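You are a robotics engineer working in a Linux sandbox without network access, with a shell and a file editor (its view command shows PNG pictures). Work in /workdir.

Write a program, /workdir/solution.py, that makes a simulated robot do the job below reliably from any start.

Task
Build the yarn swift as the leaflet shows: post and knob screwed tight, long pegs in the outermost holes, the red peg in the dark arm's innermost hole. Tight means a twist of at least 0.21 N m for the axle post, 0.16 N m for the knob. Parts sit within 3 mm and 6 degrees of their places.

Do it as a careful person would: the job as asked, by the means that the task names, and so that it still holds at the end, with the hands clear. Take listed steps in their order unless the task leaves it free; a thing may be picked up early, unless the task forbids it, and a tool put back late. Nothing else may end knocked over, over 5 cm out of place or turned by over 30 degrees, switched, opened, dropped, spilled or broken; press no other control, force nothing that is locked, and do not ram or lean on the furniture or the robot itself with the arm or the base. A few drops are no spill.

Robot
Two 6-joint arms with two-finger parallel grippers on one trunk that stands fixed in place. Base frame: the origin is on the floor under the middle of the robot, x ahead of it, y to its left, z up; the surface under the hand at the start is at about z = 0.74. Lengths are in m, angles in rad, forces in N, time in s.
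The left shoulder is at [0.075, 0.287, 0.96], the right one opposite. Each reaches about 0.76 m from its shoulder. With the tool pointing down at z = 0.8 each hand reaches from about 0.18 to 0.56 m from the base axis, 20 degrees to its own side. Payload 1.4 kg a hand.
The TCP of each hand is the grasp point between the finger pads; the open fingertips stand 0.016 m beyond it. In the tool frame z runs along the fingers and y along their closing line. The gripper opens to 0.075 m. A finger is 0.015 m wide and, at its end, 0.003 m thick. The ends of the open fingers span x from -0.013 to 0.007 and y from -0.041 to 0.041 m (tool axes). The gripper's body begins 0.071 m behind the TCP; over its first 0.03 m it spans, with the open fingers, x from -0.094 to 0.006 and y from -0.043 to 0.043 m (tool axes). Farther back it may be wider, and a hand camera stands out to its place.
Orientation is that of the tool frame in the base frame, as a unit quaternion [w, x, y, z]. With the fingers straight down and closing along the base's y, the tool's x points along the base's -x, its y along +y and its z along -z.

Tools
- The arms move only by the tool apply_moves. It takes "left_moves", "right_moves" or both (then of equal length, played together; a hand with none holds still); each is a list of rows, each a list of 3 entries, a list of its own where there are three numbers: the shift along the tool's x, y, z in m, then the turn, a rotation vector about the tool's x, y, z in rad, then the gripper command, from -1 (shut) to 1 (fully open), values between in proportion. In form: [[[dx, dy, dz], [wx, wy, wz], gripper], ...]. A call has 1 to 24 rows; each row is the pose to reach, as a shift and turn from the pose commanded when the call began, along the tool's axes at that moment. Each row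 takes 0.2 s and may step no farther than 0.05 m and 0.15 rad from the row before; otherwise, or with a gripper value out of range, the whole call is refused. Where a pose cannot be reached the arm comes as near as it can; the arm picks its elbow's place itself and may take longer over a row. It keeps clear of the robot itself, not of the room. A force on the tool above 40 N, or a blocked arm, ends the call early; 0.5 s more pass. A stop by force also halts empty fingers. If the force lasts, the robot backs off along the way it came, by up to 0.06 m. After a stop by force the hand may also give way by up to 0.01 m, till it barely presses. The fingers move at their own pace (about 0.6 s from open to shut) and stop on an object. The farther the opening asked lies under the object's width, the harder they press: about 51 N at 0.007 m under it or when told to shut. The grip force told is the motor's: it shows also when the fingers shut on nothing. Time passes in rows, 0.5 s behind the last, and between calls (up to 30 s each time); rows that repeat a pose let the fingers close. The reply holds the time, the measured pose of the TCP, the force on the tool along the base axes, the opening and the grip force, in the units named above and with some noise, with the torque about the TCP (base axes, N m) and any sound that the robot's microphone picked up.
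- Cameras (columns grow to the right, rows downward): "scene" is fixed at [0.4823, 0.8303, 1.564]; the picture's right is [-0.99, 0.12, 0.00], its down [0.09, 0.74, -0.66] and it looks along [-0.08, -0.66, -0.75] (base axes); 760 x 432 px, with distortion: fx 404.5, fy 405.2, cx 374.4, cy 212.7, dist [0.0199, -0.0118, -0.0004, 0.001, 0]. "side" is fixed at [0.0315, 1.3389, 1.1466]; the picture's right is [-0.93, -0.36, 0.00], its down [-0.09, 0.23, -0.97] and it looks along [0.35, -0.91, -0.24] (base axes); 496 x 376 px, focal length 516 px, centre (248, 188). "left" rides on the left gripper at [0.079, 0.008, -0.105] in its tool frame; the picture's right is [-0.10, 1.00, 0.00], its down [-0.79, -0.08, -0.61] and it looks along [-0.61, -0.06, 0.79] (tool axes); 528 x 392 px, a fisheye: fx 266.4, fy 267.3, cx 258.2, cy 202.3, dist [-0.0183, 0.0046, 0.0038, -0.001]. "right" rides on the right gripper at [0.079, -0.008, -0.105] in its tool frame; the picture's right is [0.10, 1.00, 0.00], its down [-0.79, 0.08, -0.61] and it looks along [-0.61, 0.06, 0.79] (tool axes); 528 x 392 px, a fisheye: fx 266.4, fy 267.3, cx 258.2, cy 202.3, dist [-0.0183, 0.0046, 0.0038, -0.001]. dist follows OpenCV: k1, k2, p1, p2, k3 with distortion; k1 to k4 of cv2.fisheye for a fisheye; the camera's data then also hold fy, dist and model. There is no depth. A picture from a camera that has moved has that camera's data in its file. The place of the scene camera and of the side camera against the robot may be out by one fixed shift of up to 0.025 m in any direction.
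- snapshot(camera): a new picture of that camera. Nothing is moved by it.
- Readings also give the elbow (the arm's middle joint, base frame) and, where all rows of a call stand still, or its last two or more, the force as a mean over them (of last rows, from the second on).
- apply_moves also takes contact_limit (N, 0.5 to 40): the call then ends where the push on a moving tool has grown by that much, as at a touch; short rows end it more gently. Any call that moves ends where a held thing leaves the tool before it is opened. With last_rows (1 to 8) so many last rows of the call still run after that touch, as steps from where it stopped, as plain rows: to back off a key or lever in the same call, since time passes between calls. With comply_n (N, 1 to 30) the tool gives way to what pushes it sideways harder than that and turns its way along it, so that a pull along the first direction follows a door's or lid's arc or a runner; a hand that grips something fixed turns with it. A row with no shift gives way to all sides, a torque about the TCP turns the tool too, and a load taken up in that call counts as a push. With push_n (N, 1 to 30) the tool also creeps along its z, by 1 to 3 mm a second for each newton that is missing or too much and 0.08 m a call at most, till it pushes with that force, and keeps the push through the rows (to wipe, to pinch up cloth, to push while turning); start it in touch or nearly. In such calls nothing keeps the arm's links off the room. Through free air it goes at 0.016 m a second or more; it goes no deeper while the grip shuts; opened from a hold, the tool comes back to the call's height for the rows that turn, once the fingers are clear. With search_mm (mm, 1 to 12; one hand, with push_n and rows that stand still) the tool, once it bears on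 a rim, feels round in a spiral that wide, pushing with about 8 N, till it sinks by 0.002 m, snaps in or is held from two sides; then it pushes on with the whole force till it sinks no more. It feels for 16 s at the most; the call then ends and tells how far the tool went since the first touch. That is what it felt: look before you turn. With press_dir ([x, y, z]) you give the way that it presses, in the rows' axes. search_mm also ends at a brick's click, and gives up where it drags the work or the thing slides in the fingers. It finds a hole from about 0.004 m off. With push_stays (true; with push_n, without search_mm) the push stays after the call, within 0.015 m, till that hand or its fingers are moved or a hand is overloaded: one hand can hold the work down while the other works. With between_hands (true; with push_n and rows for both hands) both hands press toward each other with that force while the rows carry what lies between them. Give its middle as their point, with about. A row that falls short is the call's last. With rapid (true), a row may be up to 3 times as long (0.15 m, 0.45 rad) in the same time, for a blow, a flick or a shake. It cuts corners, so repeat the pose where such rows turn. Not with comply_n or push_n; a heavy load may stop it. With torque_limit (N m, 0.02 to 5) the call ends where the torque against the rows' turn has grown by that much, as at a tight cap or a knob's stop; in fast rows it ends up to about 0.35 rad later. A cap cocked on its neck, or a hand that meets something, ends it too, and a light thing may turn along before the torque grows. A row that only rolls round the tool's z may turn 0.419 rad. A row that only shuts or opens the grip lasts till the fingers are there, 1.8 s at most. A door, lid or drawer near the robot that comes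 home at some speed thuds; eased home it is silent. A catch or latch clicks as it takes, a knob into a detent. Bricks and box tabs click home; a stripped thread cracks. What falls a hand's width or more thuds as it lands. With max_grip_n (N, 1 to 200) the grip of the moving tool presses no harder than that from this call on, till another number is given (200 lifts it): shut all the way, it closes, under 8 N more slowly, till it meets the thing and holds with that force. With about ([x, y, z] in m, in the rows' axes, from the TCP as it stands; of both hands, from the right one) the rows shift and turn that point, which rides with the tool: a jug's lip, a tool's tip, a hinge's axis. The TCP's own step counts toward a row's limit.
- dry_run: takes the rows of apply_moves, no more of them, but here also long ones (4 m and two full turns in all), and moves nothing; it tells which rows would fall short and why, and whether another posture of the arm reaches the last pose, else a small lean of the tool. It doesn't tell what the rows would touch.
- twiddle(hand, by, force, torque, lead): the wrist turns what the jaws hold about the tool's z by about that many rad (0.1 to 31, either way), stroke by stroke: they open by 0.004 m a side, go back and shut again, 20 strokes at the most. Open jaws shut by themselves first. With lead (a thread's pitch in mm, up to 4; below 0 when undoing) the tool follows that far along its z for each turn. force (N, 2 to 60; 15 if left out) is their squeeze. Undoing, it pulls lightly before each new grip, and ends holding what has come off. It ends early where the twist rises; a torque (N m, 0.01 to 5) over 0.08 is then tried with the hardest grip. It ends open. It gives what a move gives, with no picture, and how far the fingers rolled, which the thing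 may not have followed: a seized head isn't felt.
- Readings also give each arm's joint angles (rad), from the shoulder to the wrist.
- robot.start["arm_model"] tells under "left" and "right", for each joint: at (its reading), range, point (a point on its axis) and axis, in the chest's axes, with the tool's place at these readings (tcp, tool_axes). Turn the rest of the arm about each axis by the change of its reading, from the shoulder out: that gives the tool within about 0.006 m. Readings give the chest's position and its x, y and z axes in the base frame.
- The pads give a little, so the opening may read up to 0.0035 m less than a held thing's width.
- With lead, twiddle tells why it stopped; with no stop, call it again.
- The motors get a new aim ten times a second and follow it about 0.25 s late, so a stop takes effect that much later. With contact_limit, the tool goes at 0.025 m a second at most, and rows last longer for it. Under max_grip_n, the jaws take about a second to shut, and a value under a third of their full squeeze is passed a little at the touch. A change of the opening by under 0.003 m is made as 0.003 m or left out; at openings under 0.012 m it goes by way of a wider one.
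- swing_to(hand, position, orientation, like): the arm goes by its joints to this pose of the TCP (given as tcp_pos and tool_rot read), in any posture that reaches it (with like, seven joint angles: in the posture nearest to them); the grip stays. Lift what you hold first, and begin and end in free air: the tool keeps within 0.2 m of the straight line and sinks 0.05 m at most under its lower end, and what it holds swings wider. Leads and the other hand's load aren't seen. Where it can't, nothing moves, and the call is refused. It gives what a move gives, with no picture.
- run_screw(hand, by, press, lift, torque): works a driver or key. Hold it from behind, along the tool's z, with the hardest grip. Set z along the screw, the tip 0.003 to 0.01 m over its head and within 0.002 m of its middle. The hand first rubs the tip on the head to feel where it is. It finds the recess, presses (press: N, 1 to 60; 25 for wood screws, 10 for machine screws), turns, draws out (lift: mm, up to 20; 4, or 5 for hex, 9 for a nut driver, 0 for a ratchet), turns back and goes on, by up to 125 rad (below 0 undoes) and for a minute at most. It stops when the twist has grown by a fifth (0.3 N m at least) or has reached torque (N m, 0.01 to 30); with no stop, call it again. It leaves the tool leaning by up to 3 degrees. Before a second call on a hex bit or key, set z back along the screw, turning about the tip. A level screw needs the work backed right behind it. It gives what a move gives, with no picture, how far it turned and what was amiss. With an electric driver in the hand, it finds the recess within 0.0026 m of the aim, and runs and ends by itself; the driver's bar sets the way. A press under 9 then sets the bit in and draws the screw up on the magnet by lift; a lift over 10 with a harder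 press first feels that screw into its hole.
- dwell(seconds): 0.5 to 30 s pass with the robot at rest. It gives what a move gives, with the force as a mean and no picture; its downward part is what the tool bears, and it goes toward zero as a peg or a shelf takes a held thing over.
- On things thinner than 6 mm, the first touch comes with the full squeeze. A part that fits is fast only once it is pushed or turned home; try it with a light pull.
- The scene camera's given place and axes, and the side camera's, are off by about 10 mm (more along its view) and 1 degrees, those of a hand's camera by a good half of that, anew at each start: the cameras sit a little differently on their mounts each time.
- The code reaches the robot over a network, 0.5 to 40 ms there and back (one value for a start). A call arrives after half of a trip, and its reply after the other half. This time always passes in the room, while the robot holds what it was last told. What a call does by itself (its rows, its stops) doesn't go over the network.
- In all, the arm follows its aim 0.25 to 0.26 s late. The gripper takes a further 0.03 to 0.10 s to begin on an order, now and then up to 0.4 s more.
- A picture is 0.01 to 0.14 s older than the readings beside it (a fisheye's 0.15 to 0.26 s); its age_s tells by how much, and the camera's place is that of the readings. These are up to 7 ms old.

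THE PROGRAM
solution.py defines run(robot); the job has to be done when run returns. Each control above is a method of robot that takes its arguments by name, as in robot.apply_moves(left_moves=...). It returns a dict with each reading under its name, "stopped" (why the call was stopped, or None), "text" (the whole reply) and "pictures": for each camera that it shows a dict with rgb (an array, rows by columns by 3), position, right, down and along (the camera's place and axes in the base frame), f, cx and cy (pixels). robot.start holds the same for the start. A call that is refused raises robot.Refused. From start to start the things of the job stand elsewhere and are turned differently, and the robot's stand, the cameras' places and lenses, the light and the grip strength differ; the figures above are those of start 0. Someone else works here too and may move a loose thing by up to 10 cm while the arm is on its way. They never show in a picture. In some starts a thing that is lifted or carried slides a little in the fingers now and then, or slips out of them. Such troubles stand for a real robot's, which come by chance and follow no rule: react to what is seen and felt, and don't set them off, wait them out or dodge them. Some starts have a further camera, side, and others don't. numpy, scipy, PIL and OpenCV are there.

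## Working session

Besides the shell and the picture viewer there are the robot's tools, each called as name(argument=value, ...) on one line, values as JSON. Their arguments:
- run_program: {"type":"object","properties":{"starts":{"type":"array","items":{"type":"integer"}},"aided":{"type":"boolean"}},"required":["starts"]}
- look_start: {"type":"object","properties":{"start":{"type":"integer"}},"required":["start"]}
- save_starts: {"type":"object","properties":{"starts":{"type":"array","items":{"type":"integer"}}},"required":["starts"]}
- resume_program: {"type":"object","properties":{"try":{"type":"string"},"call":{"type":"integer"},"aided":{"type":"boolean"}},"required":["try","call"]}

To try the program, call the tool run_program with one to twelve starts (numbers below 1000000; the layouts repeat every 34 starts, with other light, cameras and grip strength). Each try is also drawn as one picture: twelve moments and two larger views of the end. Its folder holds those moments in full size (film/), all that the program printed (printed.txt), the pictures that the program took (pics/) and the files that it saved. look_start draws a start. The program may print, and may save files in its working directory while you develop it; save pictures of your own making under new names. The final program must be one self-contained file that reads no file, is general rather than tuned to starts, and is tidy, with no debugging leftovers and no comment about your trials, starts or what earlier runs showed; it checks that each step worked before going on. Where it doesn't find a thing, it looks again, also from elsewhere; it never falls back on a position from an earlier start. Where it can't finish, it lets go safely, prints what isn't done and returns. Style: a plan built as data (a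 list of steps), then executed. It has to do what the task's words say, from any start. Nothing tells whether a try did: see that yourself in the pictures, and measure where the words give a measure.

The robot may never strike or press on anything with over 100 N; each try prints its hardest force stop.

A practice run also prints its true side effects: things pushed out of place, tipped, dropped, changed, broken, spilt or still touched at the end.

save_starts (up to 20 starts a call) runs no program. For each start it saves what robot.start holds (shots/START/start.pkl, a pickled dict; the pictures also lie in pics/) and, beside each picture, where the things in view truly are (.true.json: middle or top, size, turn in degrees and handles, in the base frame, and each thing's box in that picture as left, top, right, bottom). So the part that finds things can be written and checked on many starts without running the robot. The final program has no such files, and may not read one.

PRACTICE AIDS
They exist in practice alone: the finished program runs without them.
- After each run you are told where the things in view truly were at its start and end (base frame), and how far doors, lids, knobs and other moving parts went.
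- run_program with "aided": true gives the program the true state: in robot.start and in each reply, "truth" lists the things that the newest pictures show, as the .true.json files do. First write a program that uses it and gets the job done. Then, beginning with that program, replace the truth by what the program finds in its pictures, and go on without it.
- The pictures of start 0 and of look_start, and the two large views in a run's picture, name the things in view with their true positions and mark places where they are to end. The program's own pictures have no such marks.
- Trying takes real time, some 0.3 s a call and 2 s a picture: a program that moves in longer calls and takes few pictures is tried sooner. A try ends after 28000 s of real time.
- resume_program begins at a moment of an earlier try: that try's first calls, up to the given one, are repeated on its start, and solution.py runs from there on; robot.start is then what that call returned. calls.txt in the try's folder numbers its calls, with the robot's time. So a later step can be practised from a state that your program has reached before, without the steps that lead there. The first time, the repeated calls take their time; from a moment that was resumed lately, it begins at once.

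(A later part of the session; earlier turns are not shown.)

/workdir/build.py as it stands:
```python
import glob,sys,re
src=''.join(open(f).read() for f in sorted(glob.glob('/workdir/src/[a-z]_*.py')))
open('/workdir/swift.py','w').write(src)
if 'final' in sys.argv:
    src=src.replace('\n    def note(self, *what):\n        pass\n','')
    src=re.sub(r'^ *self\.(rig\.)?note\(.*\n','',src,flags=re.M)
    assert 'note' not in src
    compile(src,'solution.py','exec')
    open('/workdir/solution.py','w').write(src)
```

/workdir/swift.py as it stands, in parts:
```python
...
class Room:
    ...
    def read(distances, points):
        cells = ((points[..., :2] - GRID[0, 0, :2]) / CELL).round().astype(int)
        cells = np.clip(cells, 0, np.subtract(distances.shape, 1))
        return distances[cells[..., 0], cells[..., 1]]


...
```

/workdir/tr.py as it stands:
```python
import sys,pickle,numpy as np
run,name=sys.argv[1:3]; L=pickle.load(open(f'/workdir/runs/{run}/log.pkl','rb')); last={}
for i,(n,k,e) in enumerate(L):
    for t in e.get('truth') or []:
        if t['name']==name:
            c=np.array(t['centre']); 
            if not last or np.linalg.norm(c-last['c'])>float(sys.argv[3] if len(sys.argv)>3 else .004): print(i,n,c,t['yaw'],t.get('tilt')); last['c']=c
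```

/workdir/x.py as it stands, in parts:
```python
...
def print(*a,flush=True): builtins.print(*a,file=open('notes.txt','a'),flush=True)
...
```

```bash
cd /workdir; grep -E "STOP|hop|handover|taken|ROLL|in (hand_over|draw_back|put_down|pick|rest|reach_for|set_aside)" runs/046_start7/notes.txt | cut -c1-200 | tail -14; python3 tr.py 046_start7 'light arm' | sed -n 1,24p; grep -h "left the tool" runs/04[2-6]*/notes.txt | wc -l; grep -h "handover" runs/04[2-6]*/notes.txt | wc -l
```

```text
[461] taken [ 1.7 -0.3 -0.6  0.1  0.4 -0.3] 0.032 [-0.6 -0.8  0. ]
[470] STOP None ['right hand out of reach, approached as far as the arm can: row 1 (row 1: joint 4 at its end (1 is at the shoulder); short by 0.004 m and 0.017 rad)', "right joints allow a turn about
  File "/workdir/swift.py", line 2670, in set_aside
  File "/workdir/swift.py", line 2195, in put_down
[482] hop light arm left [-0.113  0.     0.02 ] 2.88 [0.34 0.   0.92]
[491] STOP stopped in row 8 (left hand): the held thing left the tool; the commanded pose is now the measured one ["left joints allow a turn about the tool's z of: [1.571, -2.618]", 'stopped in row 8 
    hop = self.take_up(part, goal)
    self.pick(part, hop)
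  File "/workdir/swift.py", line 2170, in pick
    self.slide(hop.arm, shifted(self.aimed(hop.arm), hop.source.rise * Z), pace=0.006)
[503] hop light arm left [-0.088  0.     0.02 ] 2.88 [0.34 0.   0.92]
[512] handover left [0.5  0.   1.08] -150.0 90.0 [-0.088  0.     0.02 ] [0.089 0.    0.   ]
[521] taken [ 0.1  2.7 -0.7  0.3 -0.1  0.3] 0.032 [-0.7 -0.7 -0.4]
[534] hop light arm left [0.039 0.    0.02 ] 2.618 [0.389 0.126 0.817]
0 start [0.596 0.432 0.75 ] -8.0 0
449 apply_moves [0.584 0.429 0.771] -8.0 3
451 apply_moves [0.698 0.431 0.89 ] 20.0 31
452 apply_moves [0.739 0.387 1.079] 64.0 75
453 apply_moves [0.688 0.168 1.114] 44.0 87
454 apply_moves [ 0.507 -0.064  1.074] 2.0 88
455 apply_moves [ 0.498 -0.068  1.065] 0.0 89
462 apply_moves [ 0.498 -0.068  1.06 ] 0.0 89
466 apply_moves [ 0.551 -0.007  0.825] -60.0 92
469 apply_moves [ 0.552 -0.006  0.807] -61.0 89
472 apply_moves [ 0.549 -0.008  0.867] -61.0 89
474 apply_moves [ 0.55  -0.009  0.84 ] -62.0 89
476 apply_moves [ 0.55  -0.006  0.812] -61.0 89
477 apply_moves [ 0.552 -0.005  0.799] -61.0 89
478 apply_moves [ 0.553 -0.002  0.783] -61.0 95
479 apply_moves [0.553 0.001 0.811] -61.0 104
490 apply_moves [ 0.6   -0.001  0.75 ] -55.0 180
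491 apply_moves [0.588 0.003 0.75 ] -56.0 180
511 apply_moves [0.579 0.007 0.772] -56.0 177
513 apply_moves [ 0.608 -0.034  0.893] -81.0 151
514 apply_moves [ 0.571 -0.025  1.027] -128.0 115
515 apply_moves [0.489 0.003 1.071] -150.0 91
522 apply_moves [0.489 0.004 1.066] -150.0 92
527 apply_moves [0.547 0.002 0.944] -169.0 47
6
98
```

```bash
cd /workdir && export OMP_NUM_THREADS=1 && python3 build.py final && python3 -m py_compile solution.py && awk 'length>120{print FILENAME":"FNR": "length}' solution.py; grep -n "note\b\|print(" solution.py; wc -l solution.py; (python3 -m pyflakes solution.py 2>/dev/null | head); sed -n '/^def handovers/,/^def rate_all/p;/    def hand_over/,/    def access/p' solution.py; sed -n 1,32p solution.py; nohup python3 fake.py > fake.txt 2>&1 &
```

```text
2944:            print(f"{step.text}: {trouble}")
2957:            print("Not done:", "; ".join(step.text for step in PLAN[number:-1]))
2959:    print("The swift is built.")
2959 solution.py
def handovers(space, giver, taker, bar, places):
    """Poses in the air for a rolled bar, the best first, each with the other hand's grasp on its true top.

    That grasp has to suit one of the places, the first if it can.
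    """
    def postures(arm, tools):
        joints, stretch = arm.joints_for(np.stack([tools, tools @ STAND_OFF], -3))
        spare = freedom(joints, stretch).min(-1)
        return joints, np.where(spare > 0.1, 6 * np.minimum(spare, 0.3), -np.inf)

    def hands_apart(pose, give, take):
        meeting = Space(space.room, [], [(giver, give[0]), (taker, take[0])])
        meeting.things = space.things + [(bar.shape, pose)]
        return all(meeting.clearance(arm, joints, FULL_GAP).min() > 0.01
                   for arm, joints in ((giver, give), (taker, take)))

    upright = SHAPES[bar.name]
    merits = np.tile(np.max([rate_all(space, [taker], upright, place) - HOP_COST * (place is not places[0])
                             for place in places], 0), 2)
    grasps = bar.shape.true_frame @ np.r_[GRASPS[upright][0], HALF_TURN @ GRASPS[upright][0]]
    beside = np.abs(grasps[:, 0, 3] - inv(bar.local)[0, 3]) > 0.085
    grasps, merits = grasps[beside], merits[beside]
    poses = (MID_AIR[:, None] @ frame(axes=spins(0, outward(PI / 8, 4)))).reshape(-1, 4, 4)
    poses = poses[np.isfinite(postures(giver, poses @ inv(bar.local))[1])]
    giving, giver_ease = postures(giver, poses @ inv(bar.local))
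    taking, taker_ease = postures(taker, poses[:, None] @ grasps)
    scores = (giver_ease - 0.2 * norm(giving[:, 0] - giver.joints))[:, None] + taker_ease + merits
    for index in ranked(scores.max(1)):
        if space.clearance(giver, giving[index, :1], load=bar)[0] > TRANSIT_MARGIN:
            for choice in ranked(scores[index]):
                if hands_apart(poses[index], giving[index], taking[index, choice]):
                    yield poses[index], grasps[choice]
                    break


def ranked(scores):
    """Indices of the finite scores, the best first."""
    return np.argsort(-scores)[:np.isfinite(scores).sum()]


def rate_all(space, arms, shape, place):
    def hand_over(self, giver, bar, places):
        """Passes a rolled bar to the other hand, which then holds it the right way up for one of the places."""
        world, upright, true_frame = self.world, SHAPES[bar.name], bar.shape.true_frame
        taker = world.other(giver)
        self.rest(taker)
        for pose, grasp in islice(handovers(self.space(), giver, taker, bar, places), 10):
            with suppress(Trouble):
                path = self.way_to(giver, giver.joints_for(pose @ inv(bar.local))[0])
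                break
        else:
            raise Trouble(f"the {bar.name} can't be passed to the other hand as it is held")
        self.follow(giver, path, 0.3)
        self.look(giver)
        self.openings[taker], descent = FULL_GAP, Descent(self, taker)
        self.go(taker, bar.pose @ grasp @ STAND_OFF)
        world.fit(self.look(taker), [bar])
        descent.through_air(bar.pose @ grasp @ frame(-0.025 * Z))
        descent.to(bar.pose @ grasp)
        self.shut_hand(taker)
        if abs(taker.gap - upright.width) > 0.005:
            self.draw_back(taker)
            raise Trouble(f"the {taker.name} hand missed the {bar.name}")
        bar.shape, bar.grasp, self.openings[taker] = upright, inv(true_frame) @ grasp, opening_for(upright)
        world.put(bar, giver, bar.local @ true_frame, spread(3, 3))
        self.hold(taker, bar, bar.grasp)
        self.draw_back(giver)
        self.look(taker)

    def draw_back(self, arm):
        """Opens the fingers wide and takes them off along their length."""
        self.open_hand(arm, FULL_GAP)
        self.slide(arm, self.aimed(arm) @ STAND_OFF, pace=0.006)
        self.rest(arm)

    def access(self, part, space=None, leeway=0.0):
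"""Builds the yarn swift with two arms, guided by the cameras on the hands.

One Kalman filter holds the poses of all parts and the calibration of both arms; every
picture corrects it by the edges of the parts. A sampling planner chooses hands, grasps,
places to regrasp and paths. The job itself is the list of steps at the end of the file.
"""
import math
from collections import namedtuple
from contextlib import contextmanager, suppress
from itertools import islice
from operator import itemgetter

import cv2
import numpy as np
from scipy import linalg, ndimage
from scipy.spatial.transform import Rotation


class Trouble(Exception):
    """Something didn't go as planned; the step may be tried again."""


class Misfit(Trouble):
    """A part doesn't go into its seat."""


# ---------------------------------------------------------------- geometry

X, Y, Z = np.eye(3)
DOWN = np.diag([-1.0, 1.0, -1.0])
PI = math.pi
DEG = PI / 180
```

```bash
cd /workdir && sleep 570; wc -l fake.txt
```

```text
29 fake.txt
```

```bash
cd /workdir && sleep 130; wc -l fake.txt; grep -c " ok$" fake.txt; grep -v " ok$" fake.txt | cut -c1-250; grep LIMIT fake.txt | cut -c1-250; pgrep -f fake.py; cp solution.py bak/final_047.py; rm -rf bak/src_047; cp -r src bak/src_047
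```

```text
34 fake.txt
34
```

run_program(starts=[132,133,134,135,136,137,138,139,140,141,142,143])

```text
start 132: the program ran to its end; ended at 2022 s after 944 calls; force stops 0; side effects: none; picture: runs/047_start132/film.png
truly, at the start (base frame, m): swift base middle [0.548, 0.115, 0.758], turned 67.0 degrees; cross foot middle [0.416, -0.142, 0.752], turned -4.0 degrees; glide washer middle [0.636, -0.23, 0.744], turned -1.0 degrees; glide washer middle [0.302, -0.389, 0.744], turned -85.0 degrees; dark arm middle [0.44, 0.311, 0.75], turned 4.0 degrees; light arm middle [0.536, 0.465, 0.75], turned 160.0 degrees; long peg middle [0.351, -0.245, 0.803], turned -82.0 degrees; long peg middle [0.405, -0.237, 0.803], turned -82.0 degrees; long peg middle [0.459, -0.23, 0.803], turned -82.0 degrees; long peg middle [0.514, -0.222, 0.803], turned -82.0 degrees; short peg middle [0.296, -0.253, 0.779], turned -82.0 degrees; axle post middle [0.393, -0.393, 0.755], turned 52.0 degrees; knob middle [0.602, -0.07, 0.75], turned 88.0 degrees; peg holder middle [0.405, -0.237, 0.751], turned -82.0 degrees
truly, at the end (base frame, m): swift base middle [0.399, 0.144, 0.758], turned -133.0 degrees; cross foot middle [0.4, 0.144, 0.752], turned -43.0 degrees; glide washer middle [0.4, 0.144, 0.841], turned -101.0 degrees; glide washer middle [0.4, 0.144, 0.813], turned 72.0 degrees; dark arm middle [0.399, 0.144, 0.827], turned 45.0 degrees; light arm middle [0.399, 0.144, 0.827], turned 134.0 degrees; long peg middle [0.265, 0.009, 0.879], turned -136.0 degrees; long peg middle [0.268, 0.281, 0.879], turned -31.0 degrees; long peg middle [0.534, 0.278, 0.879], turned 44.0 degrees; long peg middle [0.53, 0.006, 0.879], turned 58.0 degrees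; short peg middle [0.453, 0.196, 0.853], turned 30.0 degrees; axle post middle [0.399, 0.144, 0.811], turned -120.0 degrees; knob middle [0.399, 0.144, 0.856], turned -3.0 degrees; peg holder middle [0.403, -0.236, 0.751], turned -83.0 degrees
cross the light arm over it: the light arm doesn't go in
cross the light arm over it: the light arm doesn't go in
The swift is built.

start 133: the program ran to its end; ended at 1656 s after 739 calls; force stops 0; side effects: none; picture: runs/047_start133/film.png
truly, at the start (base frame, m): swift base middle [0.529, 0.236, 0.758], turned -88.0 degrees; cross foot middle [0.374, 0.311, 0.752], turned 129.0 degrees; glide washer middle [0.629, 0.172, 0.744], turned -10.0 degrees; glide washer middle [0.331, -0.031, 0.744], turned 160.0 degrees; dark arm middle [0.531, 0.49, 0.75], turned 2.0 degrees; light arm middle [0.648, 0.585, 0.75], turned -6.0 degrees; long peg middle [0.457, -0.056, 0.803], turned -94.0 degrees; long peg middle [0.512, -0.06, 0.803], turned -94.0 degrees; long peg middle [0.567, -0.064, 0.803], turned -94.0 degrees; long peg middle [0.622, -0.068, 0.803], turned -94.0 degrees; short peg middle [0.402, -0.052, 0.779], turned -94.0 degrees; axle post middle [0.523, -0.153, 0.755], turned -12.0 degrees; knob middle [0.515, -0.258, 0.75], turned 65.0 degrees; peg holder middle [0.512, -0.06, 0.751], turned -94.0 degrees
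truly, at the end (base frame, m): swift base middle [0.389, 0.2, 0.758], turned 31.0 degrees; cross foot middle [0.39, 0.2, 0.752], turned 121.0 degrees; glide washer middle [0.39, 0.2, 0.813], turned -28.0 degrees; glide washer middle [0.39, 0.2, 0.841], turned 25.0 degrees; dark arm middle [0.39, 0.2, 0.827], turned -149.0 degrees; light arm middle [0.39, 0.2, 0.827], turned 120.0 degrees; long peg middle [0.227, 0.103, 0.879], turned 180.0 degrees; long peg middle [0.293, 0.364, 0.878], turned 32.0 degrees; long peg middle [0.553, 0.298, 0.879], turned 2.0 degrees; long peg middle [0.489, 0.037, 0.879], turned -104.0 degrees; short peg middle [0.325, 0.161, 0.854], turned 90.0 degrees; axle post middle [0.389, 0.2, 0.811], turned 100.0 degrees; knob middle [0.389, 0.2, 0.856], turned 66.0 degrees
The swift is built.

start 134: the program ran to its end; ended at 1636 s after 716 calls; force stops 0; side effects: none; picture: runs/047_start134/film.png
truly, at the start (base frame, m): swift base middle [0.43, 0.111, 0.758], turned 95.0 degrees; cross foot middle [0.6, 0.02, 0.752], turned -114.0 degrees; glide washer middle [0.648, -0.176, 0.744], turned -15.0 degrees; glide washer middle [0.356, 0.097, 0.744], turned 89.0 degrees; dark arm middle [0.476, 0.367, 0.75], turned 5.0 degrees; light arm middle [0.509, 0.508, 0.75], turned -10.0 degrees; long peg middle [0.32, -0.295, 0.803], turned -78.0 degrees; long peg middle [0.374, -0.283, 0.803], turned -78.0 degrees; long peg middle [0.428, -0.271, 0.803], turned -78.0 degrees; long peg middle [0.481, -0.259, 0.803], turned -78.0 degrees; short peg middle [0.267, -0.307, 0.779], turned -78.0 degrees; axle post middle [0.276, -0.015, 0.755], turned 28.0 degrees; knob middle [0.563, -0.297, 0.75], turned 177.0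 degrees; peg holder middle [0.374, -0.283, 0.751], turned -78.0 degrees
truly, at the end (base frame, m): swift base middle [0.394, 0.172, 0.758], turned -175.0 degrees; cross foot middle [0.394, 0.172, 0.752], turned -85.0 degrees; glide washer middle [0.394, 0.172, 0.841], turned -22.0 degrees; glide washer middle [0.394, 0.172, 0.813], turned -91.0 degrees; dark arm middle [0.394, 0.172, 0.827], turned -176.0 degrees; light arm middle [0.394, 0.172, 0.827], turned 93.0 degrees; long peg middle [0.384, 0.362, 0.879], turned 168.0 degrees; long peg middle [0.204, 0.156, 0.879], turned 110.0 degrees; long peg middle [0.405, -0.019, 0.879], turned -101.0 degrees; long peg middle [0.584, 0.187, 0.879], turned -11.0 degrees; short peg middle [0.319, 0.166, 0.853], turned 154.0 degrees; axle post middle [0.394, 0.172, 0.811], turned -125.0 degrees; knob middle [0.394, 0.172, 0.856], turned 112.0 degrees; peg holder middle [0.372, -0.282, 0.751], turned -78.0 degrees
The swift is built.

start 135: the program ran to its end; ended at 1628 s after 741 calls; force stops 0; side effects: none; picture: runs/047_start135/film.png
truly, at the start (base frame, m): swift base middle [0.445, 0.241, 0.758], turned 166.0 degrees; cross foot middle [0.432, -0.09, 0.752], turned -176.0 degrees; glide washer middle [0.222, 0.051, 0.744], turned -167.0 degrees; glide washer middle [0.463, 0.08, 0.744], turned 176.0 degrees; dark arm middle [0.411, 0.478, 0.75], turned -173.0 degrees; light arm middle [0.556, 0.602, 0.75], turned 172.0 degrees; long peg middle [0.333, -0.234, 0.803], turned -92.0 degrees; long peg middle [0.388, -0.236, 0.803], turned -92.0 degrees; long peg middle [0.443, -0.238, 0.803], turned -92.0 degrees; long peg middle [0.498, -0.241, 0.803], turned -92.0 degrees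; short peg middle [0.278, -0.231, 0.779], turned -92.0 degrees; axle post middle [0.228, -0.092, 0.755], turned 123.0 degrees; knob middle [0.445, -0.012, 0.75], turned -154.0 degrees; peg holder middle [0.388, -0.236, 0.751], turned -92.0 degrees
truly, at the end (base frame, m): swift base middle [0.401, 0.162, 0.758], turned -132.0 degrees; cross foot middle [0.401, 0.161, 0.752], turned 138.0 degrees; glide washer middle [0.402, 0.162, 0.841], turned 37.0 degrees; glide washer middle [0.401, 0.161, 0.813], turned -32.0 degrees; dark arm middle [0.402, 0.162, 0.827], turned -133.0 degrees; light arm middle [0.402, 0.162, 0.827], turned -45.0 degrees; long peg middle [0.533, 0.299, 0.879], turned -29.0 degrees; long peg middle [0.267, 0.296, 0.879], turned 44.0 degrees; long peg middle [0.272, 0.024, 0.879], turned -14.0 degrees; long peg middle [0.537, 0.028, 0.879], turned -166.0 degrees; short peg middle [0.351, 0.107, 0.854], turned 1.0 degrees; axle post middle [0.401, 0.162, 0.811], turned -29.0 degrees; knob middle [0.401, 0.162, 0.856], turned -122.0 degrees; peg holder middle [0.385, -0.235, 0.751], turned -93.0 degrees
The swift is built.

start 136: the program ran to its end; ended at 1684 s after 770 calls; force stops 0; side effects: none; picture: runs/047_start136/film.png
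truly, at the start (base frame, m): swift base middle [0.398, 0.281, 0.758], turned -166.0 degrees; cross foot middle [0.247, 0.044, 0.752], turned 91.0 degrees; glide washer middle [0.589, 0.14, 0.744], turned 98.0 degrees; glide washer middle [0.385, -0.408, 0.744], turned 55.0 degrees; dark arm middle [0.505, 0.394, 0.75], turned 4.0 degrees; light arm middle [0.489, 0.517, 0.75], turned 16.0 degrees; long peg middle [0.466, -0.202, 0.803], turned -73.0 degrees; long peg middle [0.519, -0.185, 0.803], turned -73.0 degrees; long peg middle [0.571, -0.169, 0.803], turned -73.0 degrees; long peg middle [0.624, -0.153, 0.803], turned -73.0 degrees; short peg middle [0.414, -0.218, 0.779], turned -73.0 degrees; axle post middle [0.399, -0.309, 0.755], turned -166.0 degrees; knob middle [0.343, 0.161, 0.75], turned 155.0 degrees; peg holder middle [0.519, -0.185, 0.751], turned -73.0 degrees
truly, at the end (base frame, m): swift base middle [0.376, 0.144, 0.758], turned 107.0 degrees; cross foot middle [0.376, 0.144, 0.752], turned 18.0 degrees; glide washer middle [0.376, 0.144, 0.841], turned 110.0 degrees; glide washer middle [0.376, 0.144, 0.813], turned 90.0 degrees; dark arm middle [0.376, 0.144, 0.827], turned 104.0 degrees; light arm middle [0.376, 0.144, 0.827], turned -165.0 degrees; long peg middle [0.33, 0.327, 0.879], turned 75.0 degrees; long peg middle [0.193, 0.092, 0.879], turned 166.0 degrees; long peg middle [0.423, -0.041, 0.879], turned -105.0 degrees; long peg middle [0.558, 0.193, 0.879], turned -31.0 degrees; short peg middle [0.358, 0.217, 0.853], turned 88.0 degrees; axle post middle [0.376, 0.144, 0.811], turned 40.0 degrees; knob middle [0.376, 0.144, 0.856], turned -127.0 degrees; peg holder middle [0.513, -0.186, 0.751], turned -73.0 degrees
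The swift is built.

start 137: the program ran to its end; ended at 1497 s after 676 calls; force stops 0; side effects: none; picture: runs/047_start137/film.png
truly, at the start (base frame, m): swift base middle [0.481, 0.242, 0.758], turned 99.0 degrees; cross foot middle [0.467, 0.012, 0.752], turned -5.0 degrees; glide washer middle [0.584, 0.174, 0.744], turned -100.0 degrees; glide washer middle [0.701, 0.123, 0.744], turned -49.0 degrees; dark arm middle [0.528, 0.474, 0.75], turned 171.0 degrees; light arm middle [0.505, 0.632, 0.75], turned 165.0 degrees; long peg middle [0.399, -0.151, 0.803], turned -110.0 degrees; long peg middle [0.45, -0.169, 0.803], turned -110.0 degrees; long peg middle [0.502, -0.188, 0.803], turned -110.0 degrees; long peg middle [0.554, -0.207, 0.803], turned -110.0 degrees; short peg middle [0.347, -0.132, 0.779], turned -110.0 degrees; axle post middle [0.642, -0.181, 0.755], turned -123.0 degrees; knob middle [0.612, 0.261, 0.75], turned -149.0 degrees; peg holder middle [0.45, -0.169, 0.751], turned -110.0 degrees
truly, at the end (base frame, m): swift base middle [0.379, 0.182, 0.758], turned -135.0 degrees; cross foot middle [0.38, 0.182, 0.752], turned -44.0 degrees; glide washer middle [0.38, 0.182, 0.813], turned -127.0 degrees; glide washer middle [0.379, 0.182, 0.841], turned 141.0 degrees; dark arm middle [0.379, 0.182, 0.827], turned 45.0 degrees; light arm middle [0.379, 0.182, 0.827], turned -45.0 degrees; long peg middle [0.514, 0.316, 0.879], turned 135.0 degrees; long peg middle [0.243, 0.316, 0.879], turned 122.0 degrees; long peg middle [0.514, 0.047, 0.879], turned 29.0 degrees; long peg middle [0.245, 0.047, 0.879], turned -89.0 degrees; short peg middle [0.432, 0.235, 0.853], turned 35.0 degrees; axle post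 middle [0.379, 0.182, 0.811], turned 96.0 degrees; knob middle [0.379, 0.182, 0.856], turned -68.0 degrees; peg holder middle [0.447, -0.169, 0.751], turned -110.0 degrees
The swift is built.

start 138: the program ran to its end; ended at 1803 s after 834 calls; force stops 0; side effects: none; picture: runs/047_start138/film.png
truly, at the start (base frame, m): swift base middle [0.468, 0.167, 0.758], turned 12.0 degrees; cross foot middle [0.528, -0.098, 0.752], turned 9.0 degrees; glide washer middle [0.574, 0.035, 0.744], turned -46.0 degrees; glide washer middle [0.326, -0.102, 0.744], turned -20.0 degrees; dark arm middle [0.457, 0.311, 0.75], turned -8.0 degrees; light arm middle [0.567, 0.491, 0.75], turned -158.0 degrees; long peg middle [0.386, -0.271, 0.803], turned -104.0 degrees; long peg middle [0.439, -0.284, 0.803], turned -104.0 degrees; long peg middle [0.493, -0.297, 0.803], turned -104.0 degrees; long peg middle [0.546, -0.31, 0.803], turned -104.0 degrees; short peg middle [0.333, -0.258, 0.779], turned -104.0 degrees; axle post middle [0.305, -0.326, 0.755], turned -53.0 degrees; knob middle [0.375, 0.007, 0.75], turned 175.0 degrees; peg holder middle [0.439, -0.284, 0.751], turned -104.0 degrees
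truly, at the end (base frame, m): swift base middle [0.387, 0.131, 0.758], turned 20.0 degrees; cross foot middle [0.387, 0.131, 0.752], turned 110.0 degrees; glide washer middle [0.387, 0.131, 0.841], turned -73.0 degrees; glide washer middle [0.387, 0.131, 0.813], turned 162.0 degrees; dark arm middle [0.387, 0.131, 0.827], turned -160.0 degrees; light arm middle [0.387, 0.131, 0.827], turned -70.0 degrees; long peg middle [0.321, 0.308, 0.879], turned 126.0 degrees; long peg middle [0.209, 0.065, 0.879], turned -145.0 degrees; long peg middle [0.454, -0.046, 0.879], turned -54.0 degrees; long peg middle [0.564, 0.197, 0.879], turned 32.0 degrees; short peg middle [0.316, 0.105, 0.854], turned -146.0 degrees; axle post middle [0.387, 0.131, 0.811], turned 87.0 degrees; knob middle [0.387, 0.131, 0.856], turned 28.0 degrees; peg holder middle [0.437, -0.284, 0.751], turned -104.0 degrees
cross the foot over the base: the foot doesn't go in
press long peg 4 into an outermost hole: the long peg 4 isn't in its seat
The swift is built.

start 139: the program ran to its end; ended at 1738 s after 766 calls; force stops 0; side effects: none; picture: runs/047_start139/film.png
truly, at the start (base frame, m): swift base middle [0.414, 0.234, 0.758], turned -72.0 degrees; cross foot middle [0.291, 0.09, 0.752], turned 82.0 degrees; glide washer middle [0.542, 0.117, 0.744], turned -98.0 degrees; glide washer middle [0.603, 0.254, 0.744], turned 103.0 degrees; dark arm middle [0.659, 0.495, 0.75], turned 178.0 degrees; light arm middle [0.547, 0.615, 0.75], turned 172.0 degrees; long peg middle [0.363, -0.259, 0.803], turned -77.0 degrees; long peg middle [0.417, -0.247, 0.803], turned -77.0 degrees; long peg middle [0.471, -0.235, 0.803], turned -77.0 degrees; long peg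 middle [0.524, -0.223, 0.803], turned -77.0 degrees; short peg middle [0.31, -0.271, 0.779], turned -77.0 degrees; axle post middle [0.538, -0.03, 0.755], turned -45.0 degrees; knob middle [0.598, -0.12, 0.75], turned -30.0 degrees; peg holder middle [0.417, -0.247, 0.751], turned -77.0 degrees
truly, at the end (base frame, m): swift base middle [0.388, 0.166, 0.758], turned -74.0 degrees; cross foot middle [0.389, 0.166, 0.752], turned -163.0 degrees; glide washer middle [0.389, 0.166, 0.841], turned 55.0 degrees; glide washer middle [0.389, 0.166, 0.813], turned -70.0 degrees; dark arm middle [0.389, 0.166, 0.827], turned 106.0 degrees; light arm middle [0.389, 0.166, 0.827], turned -163.0 degrees; long peg middle [0.442, -0.017, 0.879], turned -163.0 degrees; long peg middle [0.571, 0.222, 0.879], turned -163.0 degrees; long peg middle [0.337, 0.348, 0.879], turned 91.0 degrees; long peg middle [0.207, 0.109, 0.879], turned -177.0 degrees; short peg middle [0.369, 0.238, 0.854], turned -60.0 degrees; axle post middle [0.388, 0.166, 0.811], turned 86.0 degrees; knob middle [0.388, 0.166, 0.856], turned -63.0 degrees; peg holder middle [0.413, -0.247, 0.751], turned -78.0 degrees
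set out the base: the left arm was stopped on its way
The swift is built.

start 140: the program ran to its end; ended at 1743 s after 798 calls; force stops 0; side effects: none; picture: runs/047_start140/film.png
truly, at the start (base frame, m): swift base middle [0.497, 0.253, 0.758], turned -45.0 degrees; cross foot middle [0.365, 0.021, 0.752], turned -4.0 degrees; glide washer middle [0.297, 0.323, 0.744], turned 66.0 degrees; glide washer middle [0.535, -0.05, 0.744], turned 102.0 degrees; dark arm middle [0.39, 0.489, 0.75], turned 1.0 degrees; light arm middle [0.475, 0.559, 0.75], turned -176.0 degrees; long peg middle [0.399, -0.151, 0.803], turned -89.0 degrees; long peg middle [0.454, -0.15, 0.803], turned -89.0 degrees; long peg middle [0.509, -0.149, 0.803], turned -89.0 degrees; long peg middle [0.564, -0.148, 0.803], turned -89.0 degrees; short peg middle [0.344, -0.152, 0.779], turned -89.0 degrees; axle post middle [0.23, 0.209, 0.755], turned 52.0 degrees; knob middle [0.578, 0.051, 0.75], turned 43.0 degrees; peg holder middle [0.454, -0.15, 0.751], turned -89.0 degrees
truly, at the end (base frame, m): swift base middle [0.394, 0.153, 0.758], turned -13.0 degrees; cross foot middle [0.395, 0.153, 0.752], turned -103.0 degrees; glide washer middle [0.395, 0.153, 0.813], turned 134.0 degrees; glide washer middle [0.395, 0.153, 0.841], turned -21.0 degrees; dark arm middle [0.395, 0.153, 0.827], turned -12.0 degrees; light arm middle [0.395, 0.153, 0.827], turned 76.0 degrees; long peg middle [0.351, -0.032, 0.879], turned -43.0 degrees; long peg middle [0.581, 0.113, 0.879], turned 33.0 degrees; long peg middle [0.439, 0.338, 0.879], turned -28.0 degrees; long peg middle [0.209, 0.193, 0.879], turned -117.0 degrees; short peg middle [0.469, 0.137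, 0.853], turned -57.0 degrees; axle post middle [0.394, 0.153, 0.811], turned 99.0 degrees; knob middle [0.394, 0.153, 0.856], turned -34.0 degrees; peg holder middle [0.452, -0.149, 0.751], turned -89.0 degrees
put the first washer on: the washer 1 doesn't go in
The swift is built.

start 141: the program ran to its end; ended at 1808 s after 805 calls; force stops 0; side effects: none; picture: runs/047_start141/film.png
truly, at the start (base frame, m): swift base middle [0.404, 0.08, 0.758], turned -159.0 degrees; cross foot middle [0.34, -0.112, 0.752], turned 179.0 degrees; glide washer middle [0.596, 0.015, 0.744], turned 134.0 degrees; glide washer middle [0.213, -0.238, 0.744], turned 37.0 degrees; dark arm middle [0.426, 0.343, 0.75], turned -10.0 degrees; light arm middle [0.435, 0.55, 0.75], turned -25.0 degrees; long peg middle [0.362, -0.223, 0.803], turned -87.0 degrees; long peg middle [0.417, -0.22, 0.803], turned -87.0 degrees; long peg middle [0.472, -0.217, 0.803], turned -87.0 degrees; long peg middle [0.527, -0.214, 0.803], turned -87.0 degrees; short peg middle [0.307, -0.226, 0.779], turned -87.0 degrees; axle post middle [0.467, -0.286, 0.755], turned 0.0 degrees; knob middle [0.628, -0.123, 0.75], turned -172.0 degrees; peg holder middle [0.417, -0.22, 0.751], turned -87.0 degrees
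truly, at the end (base frame, m): swift base middle [0.384, 0.153, 0.758], turned -163.0 degrees; cross foot middle [0.384, 0.153, 0.752], turned 107.0 degrees; glide washer middle [0.384, 0.152, 0.813], turned -17.0 degrees; glide washer middle [0.384, 0.153, 0.841], turned 171.0 degrees; dark arm middle [0.384, 0.152, 0.827], turned -164.0 degrees; light arm middle [0.384, 0.152, 0.827], turned 105.0 degrees; long peg middle [0.335, 0.336, 0.879], turned -15.0 degrees; long peg middle [0.202, 0.099, 0.879], turned 1.0 degrees; long peg middle [0.433, -0.032, 0.879], turned 90.0 degrees; long peg middle [0.567, 0.205, 0.879], turned -14.0 degrees; short peg middle [0.311, 0.132, 0.854], turned 152.0 degrees; axle post middle [0.384, 0.153, 0.811], turned 124.0 degrees; knob middle [0.384, 0.153, 0.856], turned 159.0 degrees; peg holder middle [0.413, -0.219, 0.751], turned -88.0 degrees
screw the axle post tight: the right arm was stopped on its way
The swift is built.

start 142: the program ran to its end; ended at 1757 s after 802 calls; force stops 0; side effects: none; picture: runs/047_start142/film.png
truly, at the start (base frame, m): swift base middle [0.489, 0.213, 0.758], turned -177.0 degrees; cross foot middle [0.439, 0.033, 0.752], turned -2.0 degrees; glide washer middle [0.647, -0.007, 0.744], turned 75.0 degrees; glide washer middle [0.398, 0.128, 0.744], turned 49.0 degrees; dark arm middle [0.497, 0.314, 0.75], turned 172.0 degrees; light arm middle [0.543, 0.639, 0.75], turned -176.0 degrees; long peg middle [0.382, -0.166, 0.803], turned -81.0 degrees; long peg middle [0.436, -0.158, 0.803], turned -81.0 degrees; long peg middle [0.491, -0.15, 0.803], turned -81.0 degrees; long peg middle [0.545, -0.142, 0.803], turned -81.0 degrees; short peg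 middle [0.328, -0.175, 0.779], turned -81.0 degrees; axle post middle [0.768, -0.132, 0.755], turned -165.0 degrees; knob middle [0.666, 0.095, 0.75], turned 31.0 degrees; peg holder middle [0.436, -0.158, 0.751], turned -81.0 degrees
truly, at the end (base frame, m): swift base middle [0.404, 0.172, 0.758], turned -147.0 degrees; cross foot middle [0.404, 0.172, 0.752], turned -56.0 degrees; glide washer middle [0.403, 0.172, 0.841], turned -125.0 degrees; glide washer middle [0.404, 0.173, 0.813], turned -107.0 degrees; dark arm middle [0.403, 0.173, 0.827], turned 33.0 degrees; light arm middle [0.403, 0.173, 0.827], turned -57.0 degrees; long peg middle [0.244, 0.069, 0.878], turned -147.0 degrees; long peg middle [0.299, 0.332, 0.878], turned 94.0 degrees; long peg middle [0.562, 0.279, 0.879], turned 9.0 degrees; long peg middle [0.506, 0.013, 0.879], turned -85.0 degrees; short peg middle [0.466, 0.214, 0.854], turned 18.0 degrees; axle post middle [0.404, 0.172, 0.811], turned 171.0 degrees; knob middle [0.404, 0.172, 0.856], turned 163.0 degrees; peg holder middle [0.429, -0.155, 0.751], turned -83.0 degrees
press long peg 3 into an outermost hole: the long peg 3 isn't in its seat
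press long peg 4 into an outermost hole: the long peg 4 isn't in its seat
The swift is built.

start 143: the program ran to its end; ended at 1684 s after 745 calls; force stops 0; side effects: none; picture: runs/047_start143/film.png
truly, at the start (base frame, m): swift base middle [0.505, 0.073, 0.758], turned 92.0 degrees; cross foot middle [0.451, -0.149, 0.752], turned 1.0 degrees; glide washer middle [0.645, -0.235, 0.744], turned -16.0 degrees; glide washer middle [0.453, -0.348, 0.744], turned -4.0 degrees; dark arm middle [0.518, 0.288, 0.75], turned -4.0 degrees; light arm middle [0.596, 0.432, 0.75], turned -8.0 degrees; long peg middle [0.386, -0.269, 0.803], turned -88.0 degrees; long peg middle [0.441, -0.267, 0.803], turned -88.0 degrees; long peg middle [0.496, -0.266, 0.803], turned -88.0 degrees; long peg middle [0.551, -0.264, 0.803], turned -88.0 degrees; short peg middle [0.331, -0.27, 0.779], turned -88.0 degrees; axle post middle [0.398, -0.004, 0.755], turned 37.0 degrees; knob middle [0.581, 0.03, 0.75], turned 50.0 degrees; peg holder middle [0.441, -0.267, 0.751], turned -88.0 degrees
truly, at the end (base frame, m): swift base middle [0.381, 0.127, 0.758], turned -134.0 degrees; cross foot middle [0.381, 0.127, 0.752], turned -43.0 degrees; glide washer middle [0.382, 0.127, 0.813], turned 79.0 degrees; glide washer middle [0.381, 0.127, 0.841], turned 52.0 degrees; dark arm middle [0.381, 0.126, 0.827], turned -135.0 degrees; light arm middle [0.382, 0.127, 0.827], turned 135.0 degrees; long peg middle [0.515, 0.261, 0.879], turned -179.0 degrees; long peg middle [0.246, 0.261, 0.879], turned 31.0 degrees; long peg middle [0.516, -0.008, 0.879], turned 61.0 degrees; long peg middle [0.247, -0.009, 0.879], turned -104.0 degrees; short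 peg middle [0.328, 0.073, 0.854], turned 31.0 degrees; axle post middle [0.381, 0.127, 0.811], turned -67.0 degrees; knob middle [0.381, 0.127, 0.856], turned 151.0 degrees; peg holder middle [0.439, -0.267, 0.751], turned -88.0 degrees
The swift is built.
```

```bash
cd /workdir && cmp solution.py bak/final_047.py && echo SAME && python3 -c "import ast;ast.parse(open('solution.py').read());print('parses')" && wc -l solution.py && grep -nE "open\(|pickle|truth|np\.load|imread|imwrite|\.save\(" solution.py | head; ls -d runs/047_* ; for d in runs/047_*; do echo "== $d"; tail -n 12 $d/printed.txt; done
```

```text
SAME
parses
2959 solution.py
runs/047_start132
runs/047_start133
runs/047_start134
runs/047_start135
runs/047_start136
runs/047_start137
runs/047_start138
runs/047_start139
runs/047_start140
runs/047_start141
runs/047_start142
runs/047_start143
== runs/047_start132
cross the light arm over it: the light arm doesn't go in
cross the light arm over it: the light arm doesn't go in
The swift is built.
== runs/047_start133
The swift is built.
== runs/047_start134
The swift is built.
== runs/047_start135
The swift is built.
== runs/047_start136
The swift is built.
== runs/047_start137
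The swift is built.
== runs/047_start138
cross the foot over the base: the foot doesn't go in
press long peg 4 into an outermost hole: the long peg 4 isn't in its seat
The swift is built.
== runs/047_start139
set out the base: the left arm was stopped on its way
The swift is built.
== runs/047_start140
put the first washer on: the washer 1 doesn't go in
The swift is built.
== runs/047_start141
screw the axle post tight: the right arm was stopped on its way
The swift is built.
== runs/047_start142
press long peg 3 into an outermost hole: the long peg 3 isn't in its seat
press long peg 4 into an outermost hole: the long peg 4 isn't in its seat
The swift is built.
== runs/047_start143
The swift is built.
```

View /workdir/runs/047_start132/film.png

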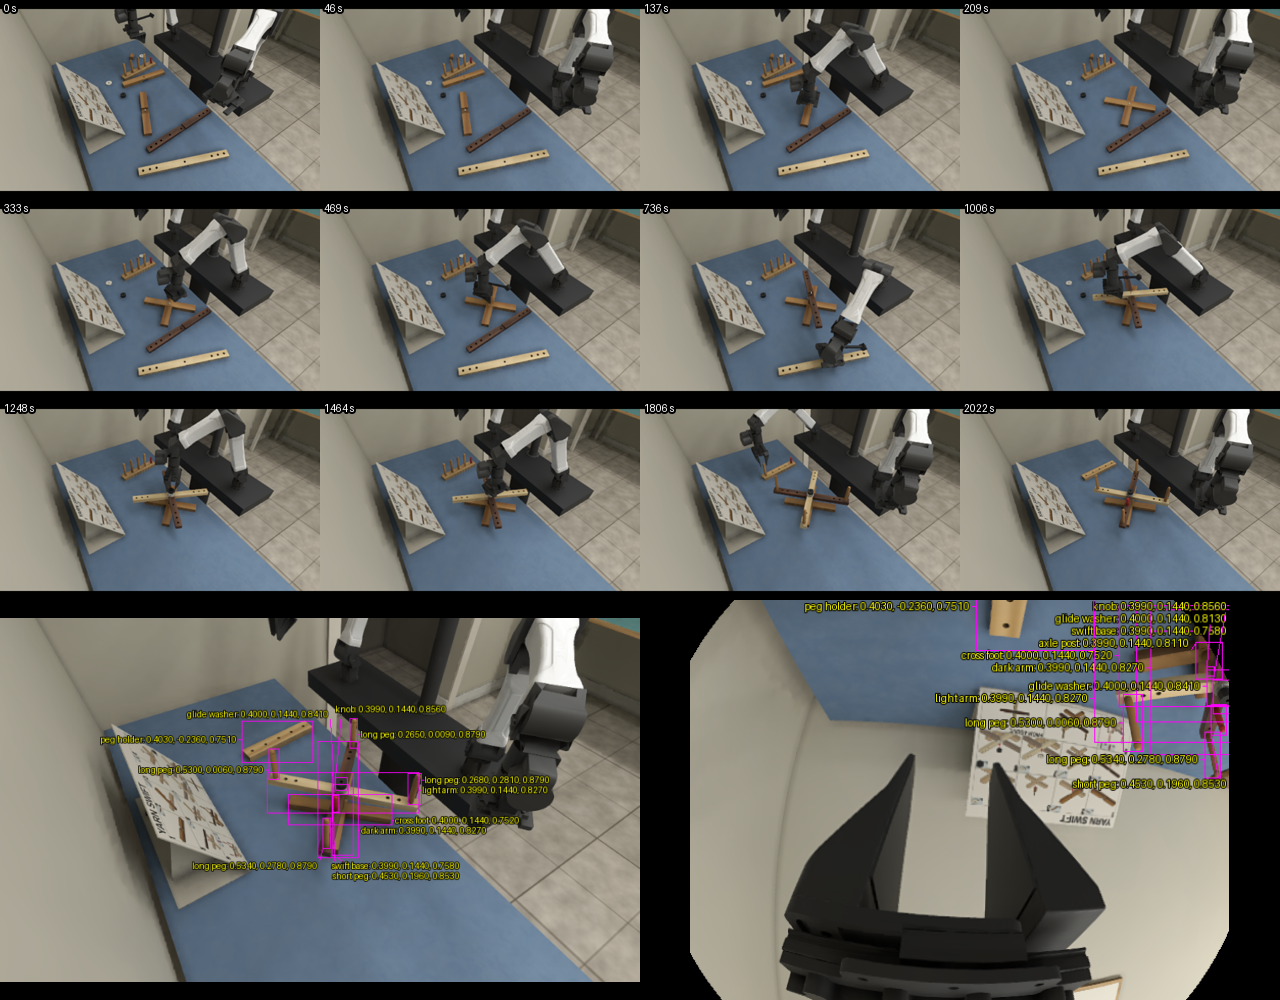

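```bash
cd /workdir && ls runs/047_start139 runs/047_start141 && wc -l runs/047_start139/calls.txt runs/047_start141/calls.txt && head -c 2500 runs/047_start139/calls.txt && echo && grep -n -B14 -A6 "stopped on its way" solution.py | head -120; for s in 132 133 134 135 136 137 138 139 140 141 142 143; do echo "== $s"; grep -niE "stop|slip|left the|thud|drop|fell" runs/047_start$s/calls.txt | cut -c1-220 | head -8; done
```

```text
runs/047_start139:
calls.txt
film
film.png
pics
printed.txt
solution.py

runs/047_start141:
calls.txt
film
film.png
pics
printed.txt
solution.py
  766 runs/047_start139/calls.txt
  805 runs/047_start141/calls.txt
 1571 total
1 5.5 s apply_moves
2 8.2 s apply_moves
3 10.6 s apply_moves
4 10.6 s snapshot
5 14.6 s apply_moves
6 14.6 s snapshot
7 17.8 s apply_moves
8 17.8 s snapshot
9 23.1 s apply_moves
10 23.1 s snapshot
11 28.1 s apply_moves
12 28.1 s snapshot
13 31.3 s apply_moves
14 31.3 s snapshot
15 38.6 s apply_moves
16 39.7 s apply_moves
17 39.7 s snapshot
18 43.9 s apply_moves
19 46.2 s apply_moves
20 46.2 s snapshot
21 50.3 s apply_moves
22 50.3 s snapshot
23 53.5 s apply_moves
24 53.5 s snapshot
25 60.7 s apply_moves
26 61.6 s apply_moves
27 61.6 s snapshot
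28 66.1 s apply_moves
29 66.1 s snapshot
30 69.1 s apply_moves
31 103.4 s apply_moves
32 103.4 s snapshot
33 105.8 s apply_moves
34 105.8 s snapshot
35 108.4 s apply_moves
36 110.3 s apply_moves
37 111.6 s apply_moves
38 113.8 s apply_moves
39 113.8 s snapshot
40 115.5 s apply_moves
41 117.0 s apply_moves
42 119.9 s apply_moves
43 119.9 s snapshot
44 121.3 s apply_moves
45 124.5 s apply_moves
46 124.5 s snapshot
47 127.7 s apply_moves
48 127.7 s snapshot
49 132.1 s apply_moves
50 136.1 s apply_moves
51 136.1 s snapshot
52 146.9 s apply_moves
53 151.5 s apply_moves
54 151.5 s snapshot
55 153.8 s apply_moves
56 153.8 s snapshot
57 155.8 s apply_moves
58 157.6 s apply_moves
59 158.9 s apply_moves
60 161.0 s apply_moves
61 161.0 s snapshot
62 163.5 s apply_moves
63 163.5 s snapshot
64 166.0 s apply_moves
65 168.2 s apply_moves
66 169.5 s apply_moves
67 171.0 s apply_moves
68 171.0 s snapshot
69 174.1 s apply_moves
70 174.1 s snapshot
71 176.4 s apply_moves
72 176.4 s snapshot
73 178.5 s apply_moves
74 180.5 s apply_moves
75 181.8 s apply_moves
76 183.9 s apply_moves
77 183.9 s snapshot
78 189.8 s apply_moves
79 195.3 s apply_moves
80 195.3 s snapshot
81 197.1 s apply_moves
82 198.0 s apply_moves
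83 198.0 s snapshot
84 200.6 s apply_moves
85 203.0 s apply_moves
86 205.3 s apply_moves
87 207.4 s apply_moves
88 208.8 s apply_moves
89 210.3 s apply_moves
90 210.3 s snapshot
91 226.2 s apply_moves
92 226.2 s snapshot
93 228.8 s apply_moves
94 228.8 s snapshot
95 230.9 s apply_moves
96 232.9 s apply_moves
97 234.2 s apply_moves
98 236.3 s apply_moves
99 236.3 s snapshot
100 240.9 s apply_moves
101 240.9 s snapshot
102 243.5 s apply_moves
103 246.0 s apply_moves
104 247.3 s apply_moves
105 248.9 s apply_moves
106 248.9 s snapshot
107 259.8 s apply_moves
108 264.7 s apply_moves
109 264.7 s snapshot
110 267.0 s apply_moves
111 267.0 s snapshot
112 269.2 s apply_moves
113 270.9 s apply_moves
114 272.2 s apply_moves
115 274.4 s app
1447-                self.resync(arm)
1448-                return False
1449-        return True
1450-
1451-    def follow(self, arm, path, speed=1.0):
1452-        """Goes along postures, easing in and out."""
1453-        tools = forward(arm.side, path)[0]
1454-        steps = inv(tools[:-1]) @ tools[1:]
1455-        rows = np.r_[0, np.cumsum(np.maximum(norm(steps[:, :3, 3]) / 0.04, norm(rotvec(steps)) / 0.12) + 1e-9)]
1456-        count = math.ceil(rows[-1] / speed) + 2
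1457-        pace = np.minimum(np.minimum(np.arange(count) + 1, np.arange(count)[::-1] + 1), 3).cumsum()
1458-        places = np.r_[pace, pace[-1]] / pace[-1] * rows[-1]
1459-        joints = np.stack([np.interp(places, rows, column) for column in path.T], -1)
1460-        if not self.send(arm, forward(arm.side, joints)[0]):
1461:            raise Trouble(f"the {arm.name} arm was stopped on its way")
1462-        lag = offset(self.aims[arm], forward(arm.side, arm.joints)[0])
1463-        if norm(lag[:3]) > 0.012 or norm(lag[3:]) > 2.5 * DEG:
1464-            self.resync(arm)
1465-
1466-    def obstacles(self, *without):
1467-        return [part for part in self.world.known() if part.root.parent is None and part not in without]
--
1485-        return arm.tool_at(backward(arm.side, self.aims[arm])[0])
1486-
1487-    def trace(self, arm, tools, **options):
1488-        """Plays true poses as rows."""
1489-        return self.send(arm, forward(arm.side, arm.joints_for(np.asarray(tools))[0])[0], **options)
1490-
1491-    def slide(self, arm, *tools, pace=0.012):
1492-        """Goes in straight lines from pose to pose."""
1493-        rows = [self.aimed(arm)]
1494-        for tool in tools:
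1495-            start, twist = rows[-1], offset(rows[-1], tool)
1496-            count = math.ceil(max(norm(twist[:3]) / pace, norm(twist[3:]) / 0.08, 1))
1497-            rows += [nudge(start, twist * share) for share in np.linspace(0, 1, count + 1)[1:]] + [tool]
1498-        if not self.trace(arm, rows[1:]):
1499:            raise Trouble(f"the {arm.name} arm was stopped on its way")
1500-
1501-    def shut_hand(self, arm):
1502-        self.shut.add(arm)
1503-        self.send(arm, np.array([self.aims[arm]] * 3))
1504-
1505-    def open_hand(self, arm, opening=None):
== 132
== 133
== 134
== 135
== 136
== 137
== 138
== 139
== 140
== 141
== 142
== 143
```

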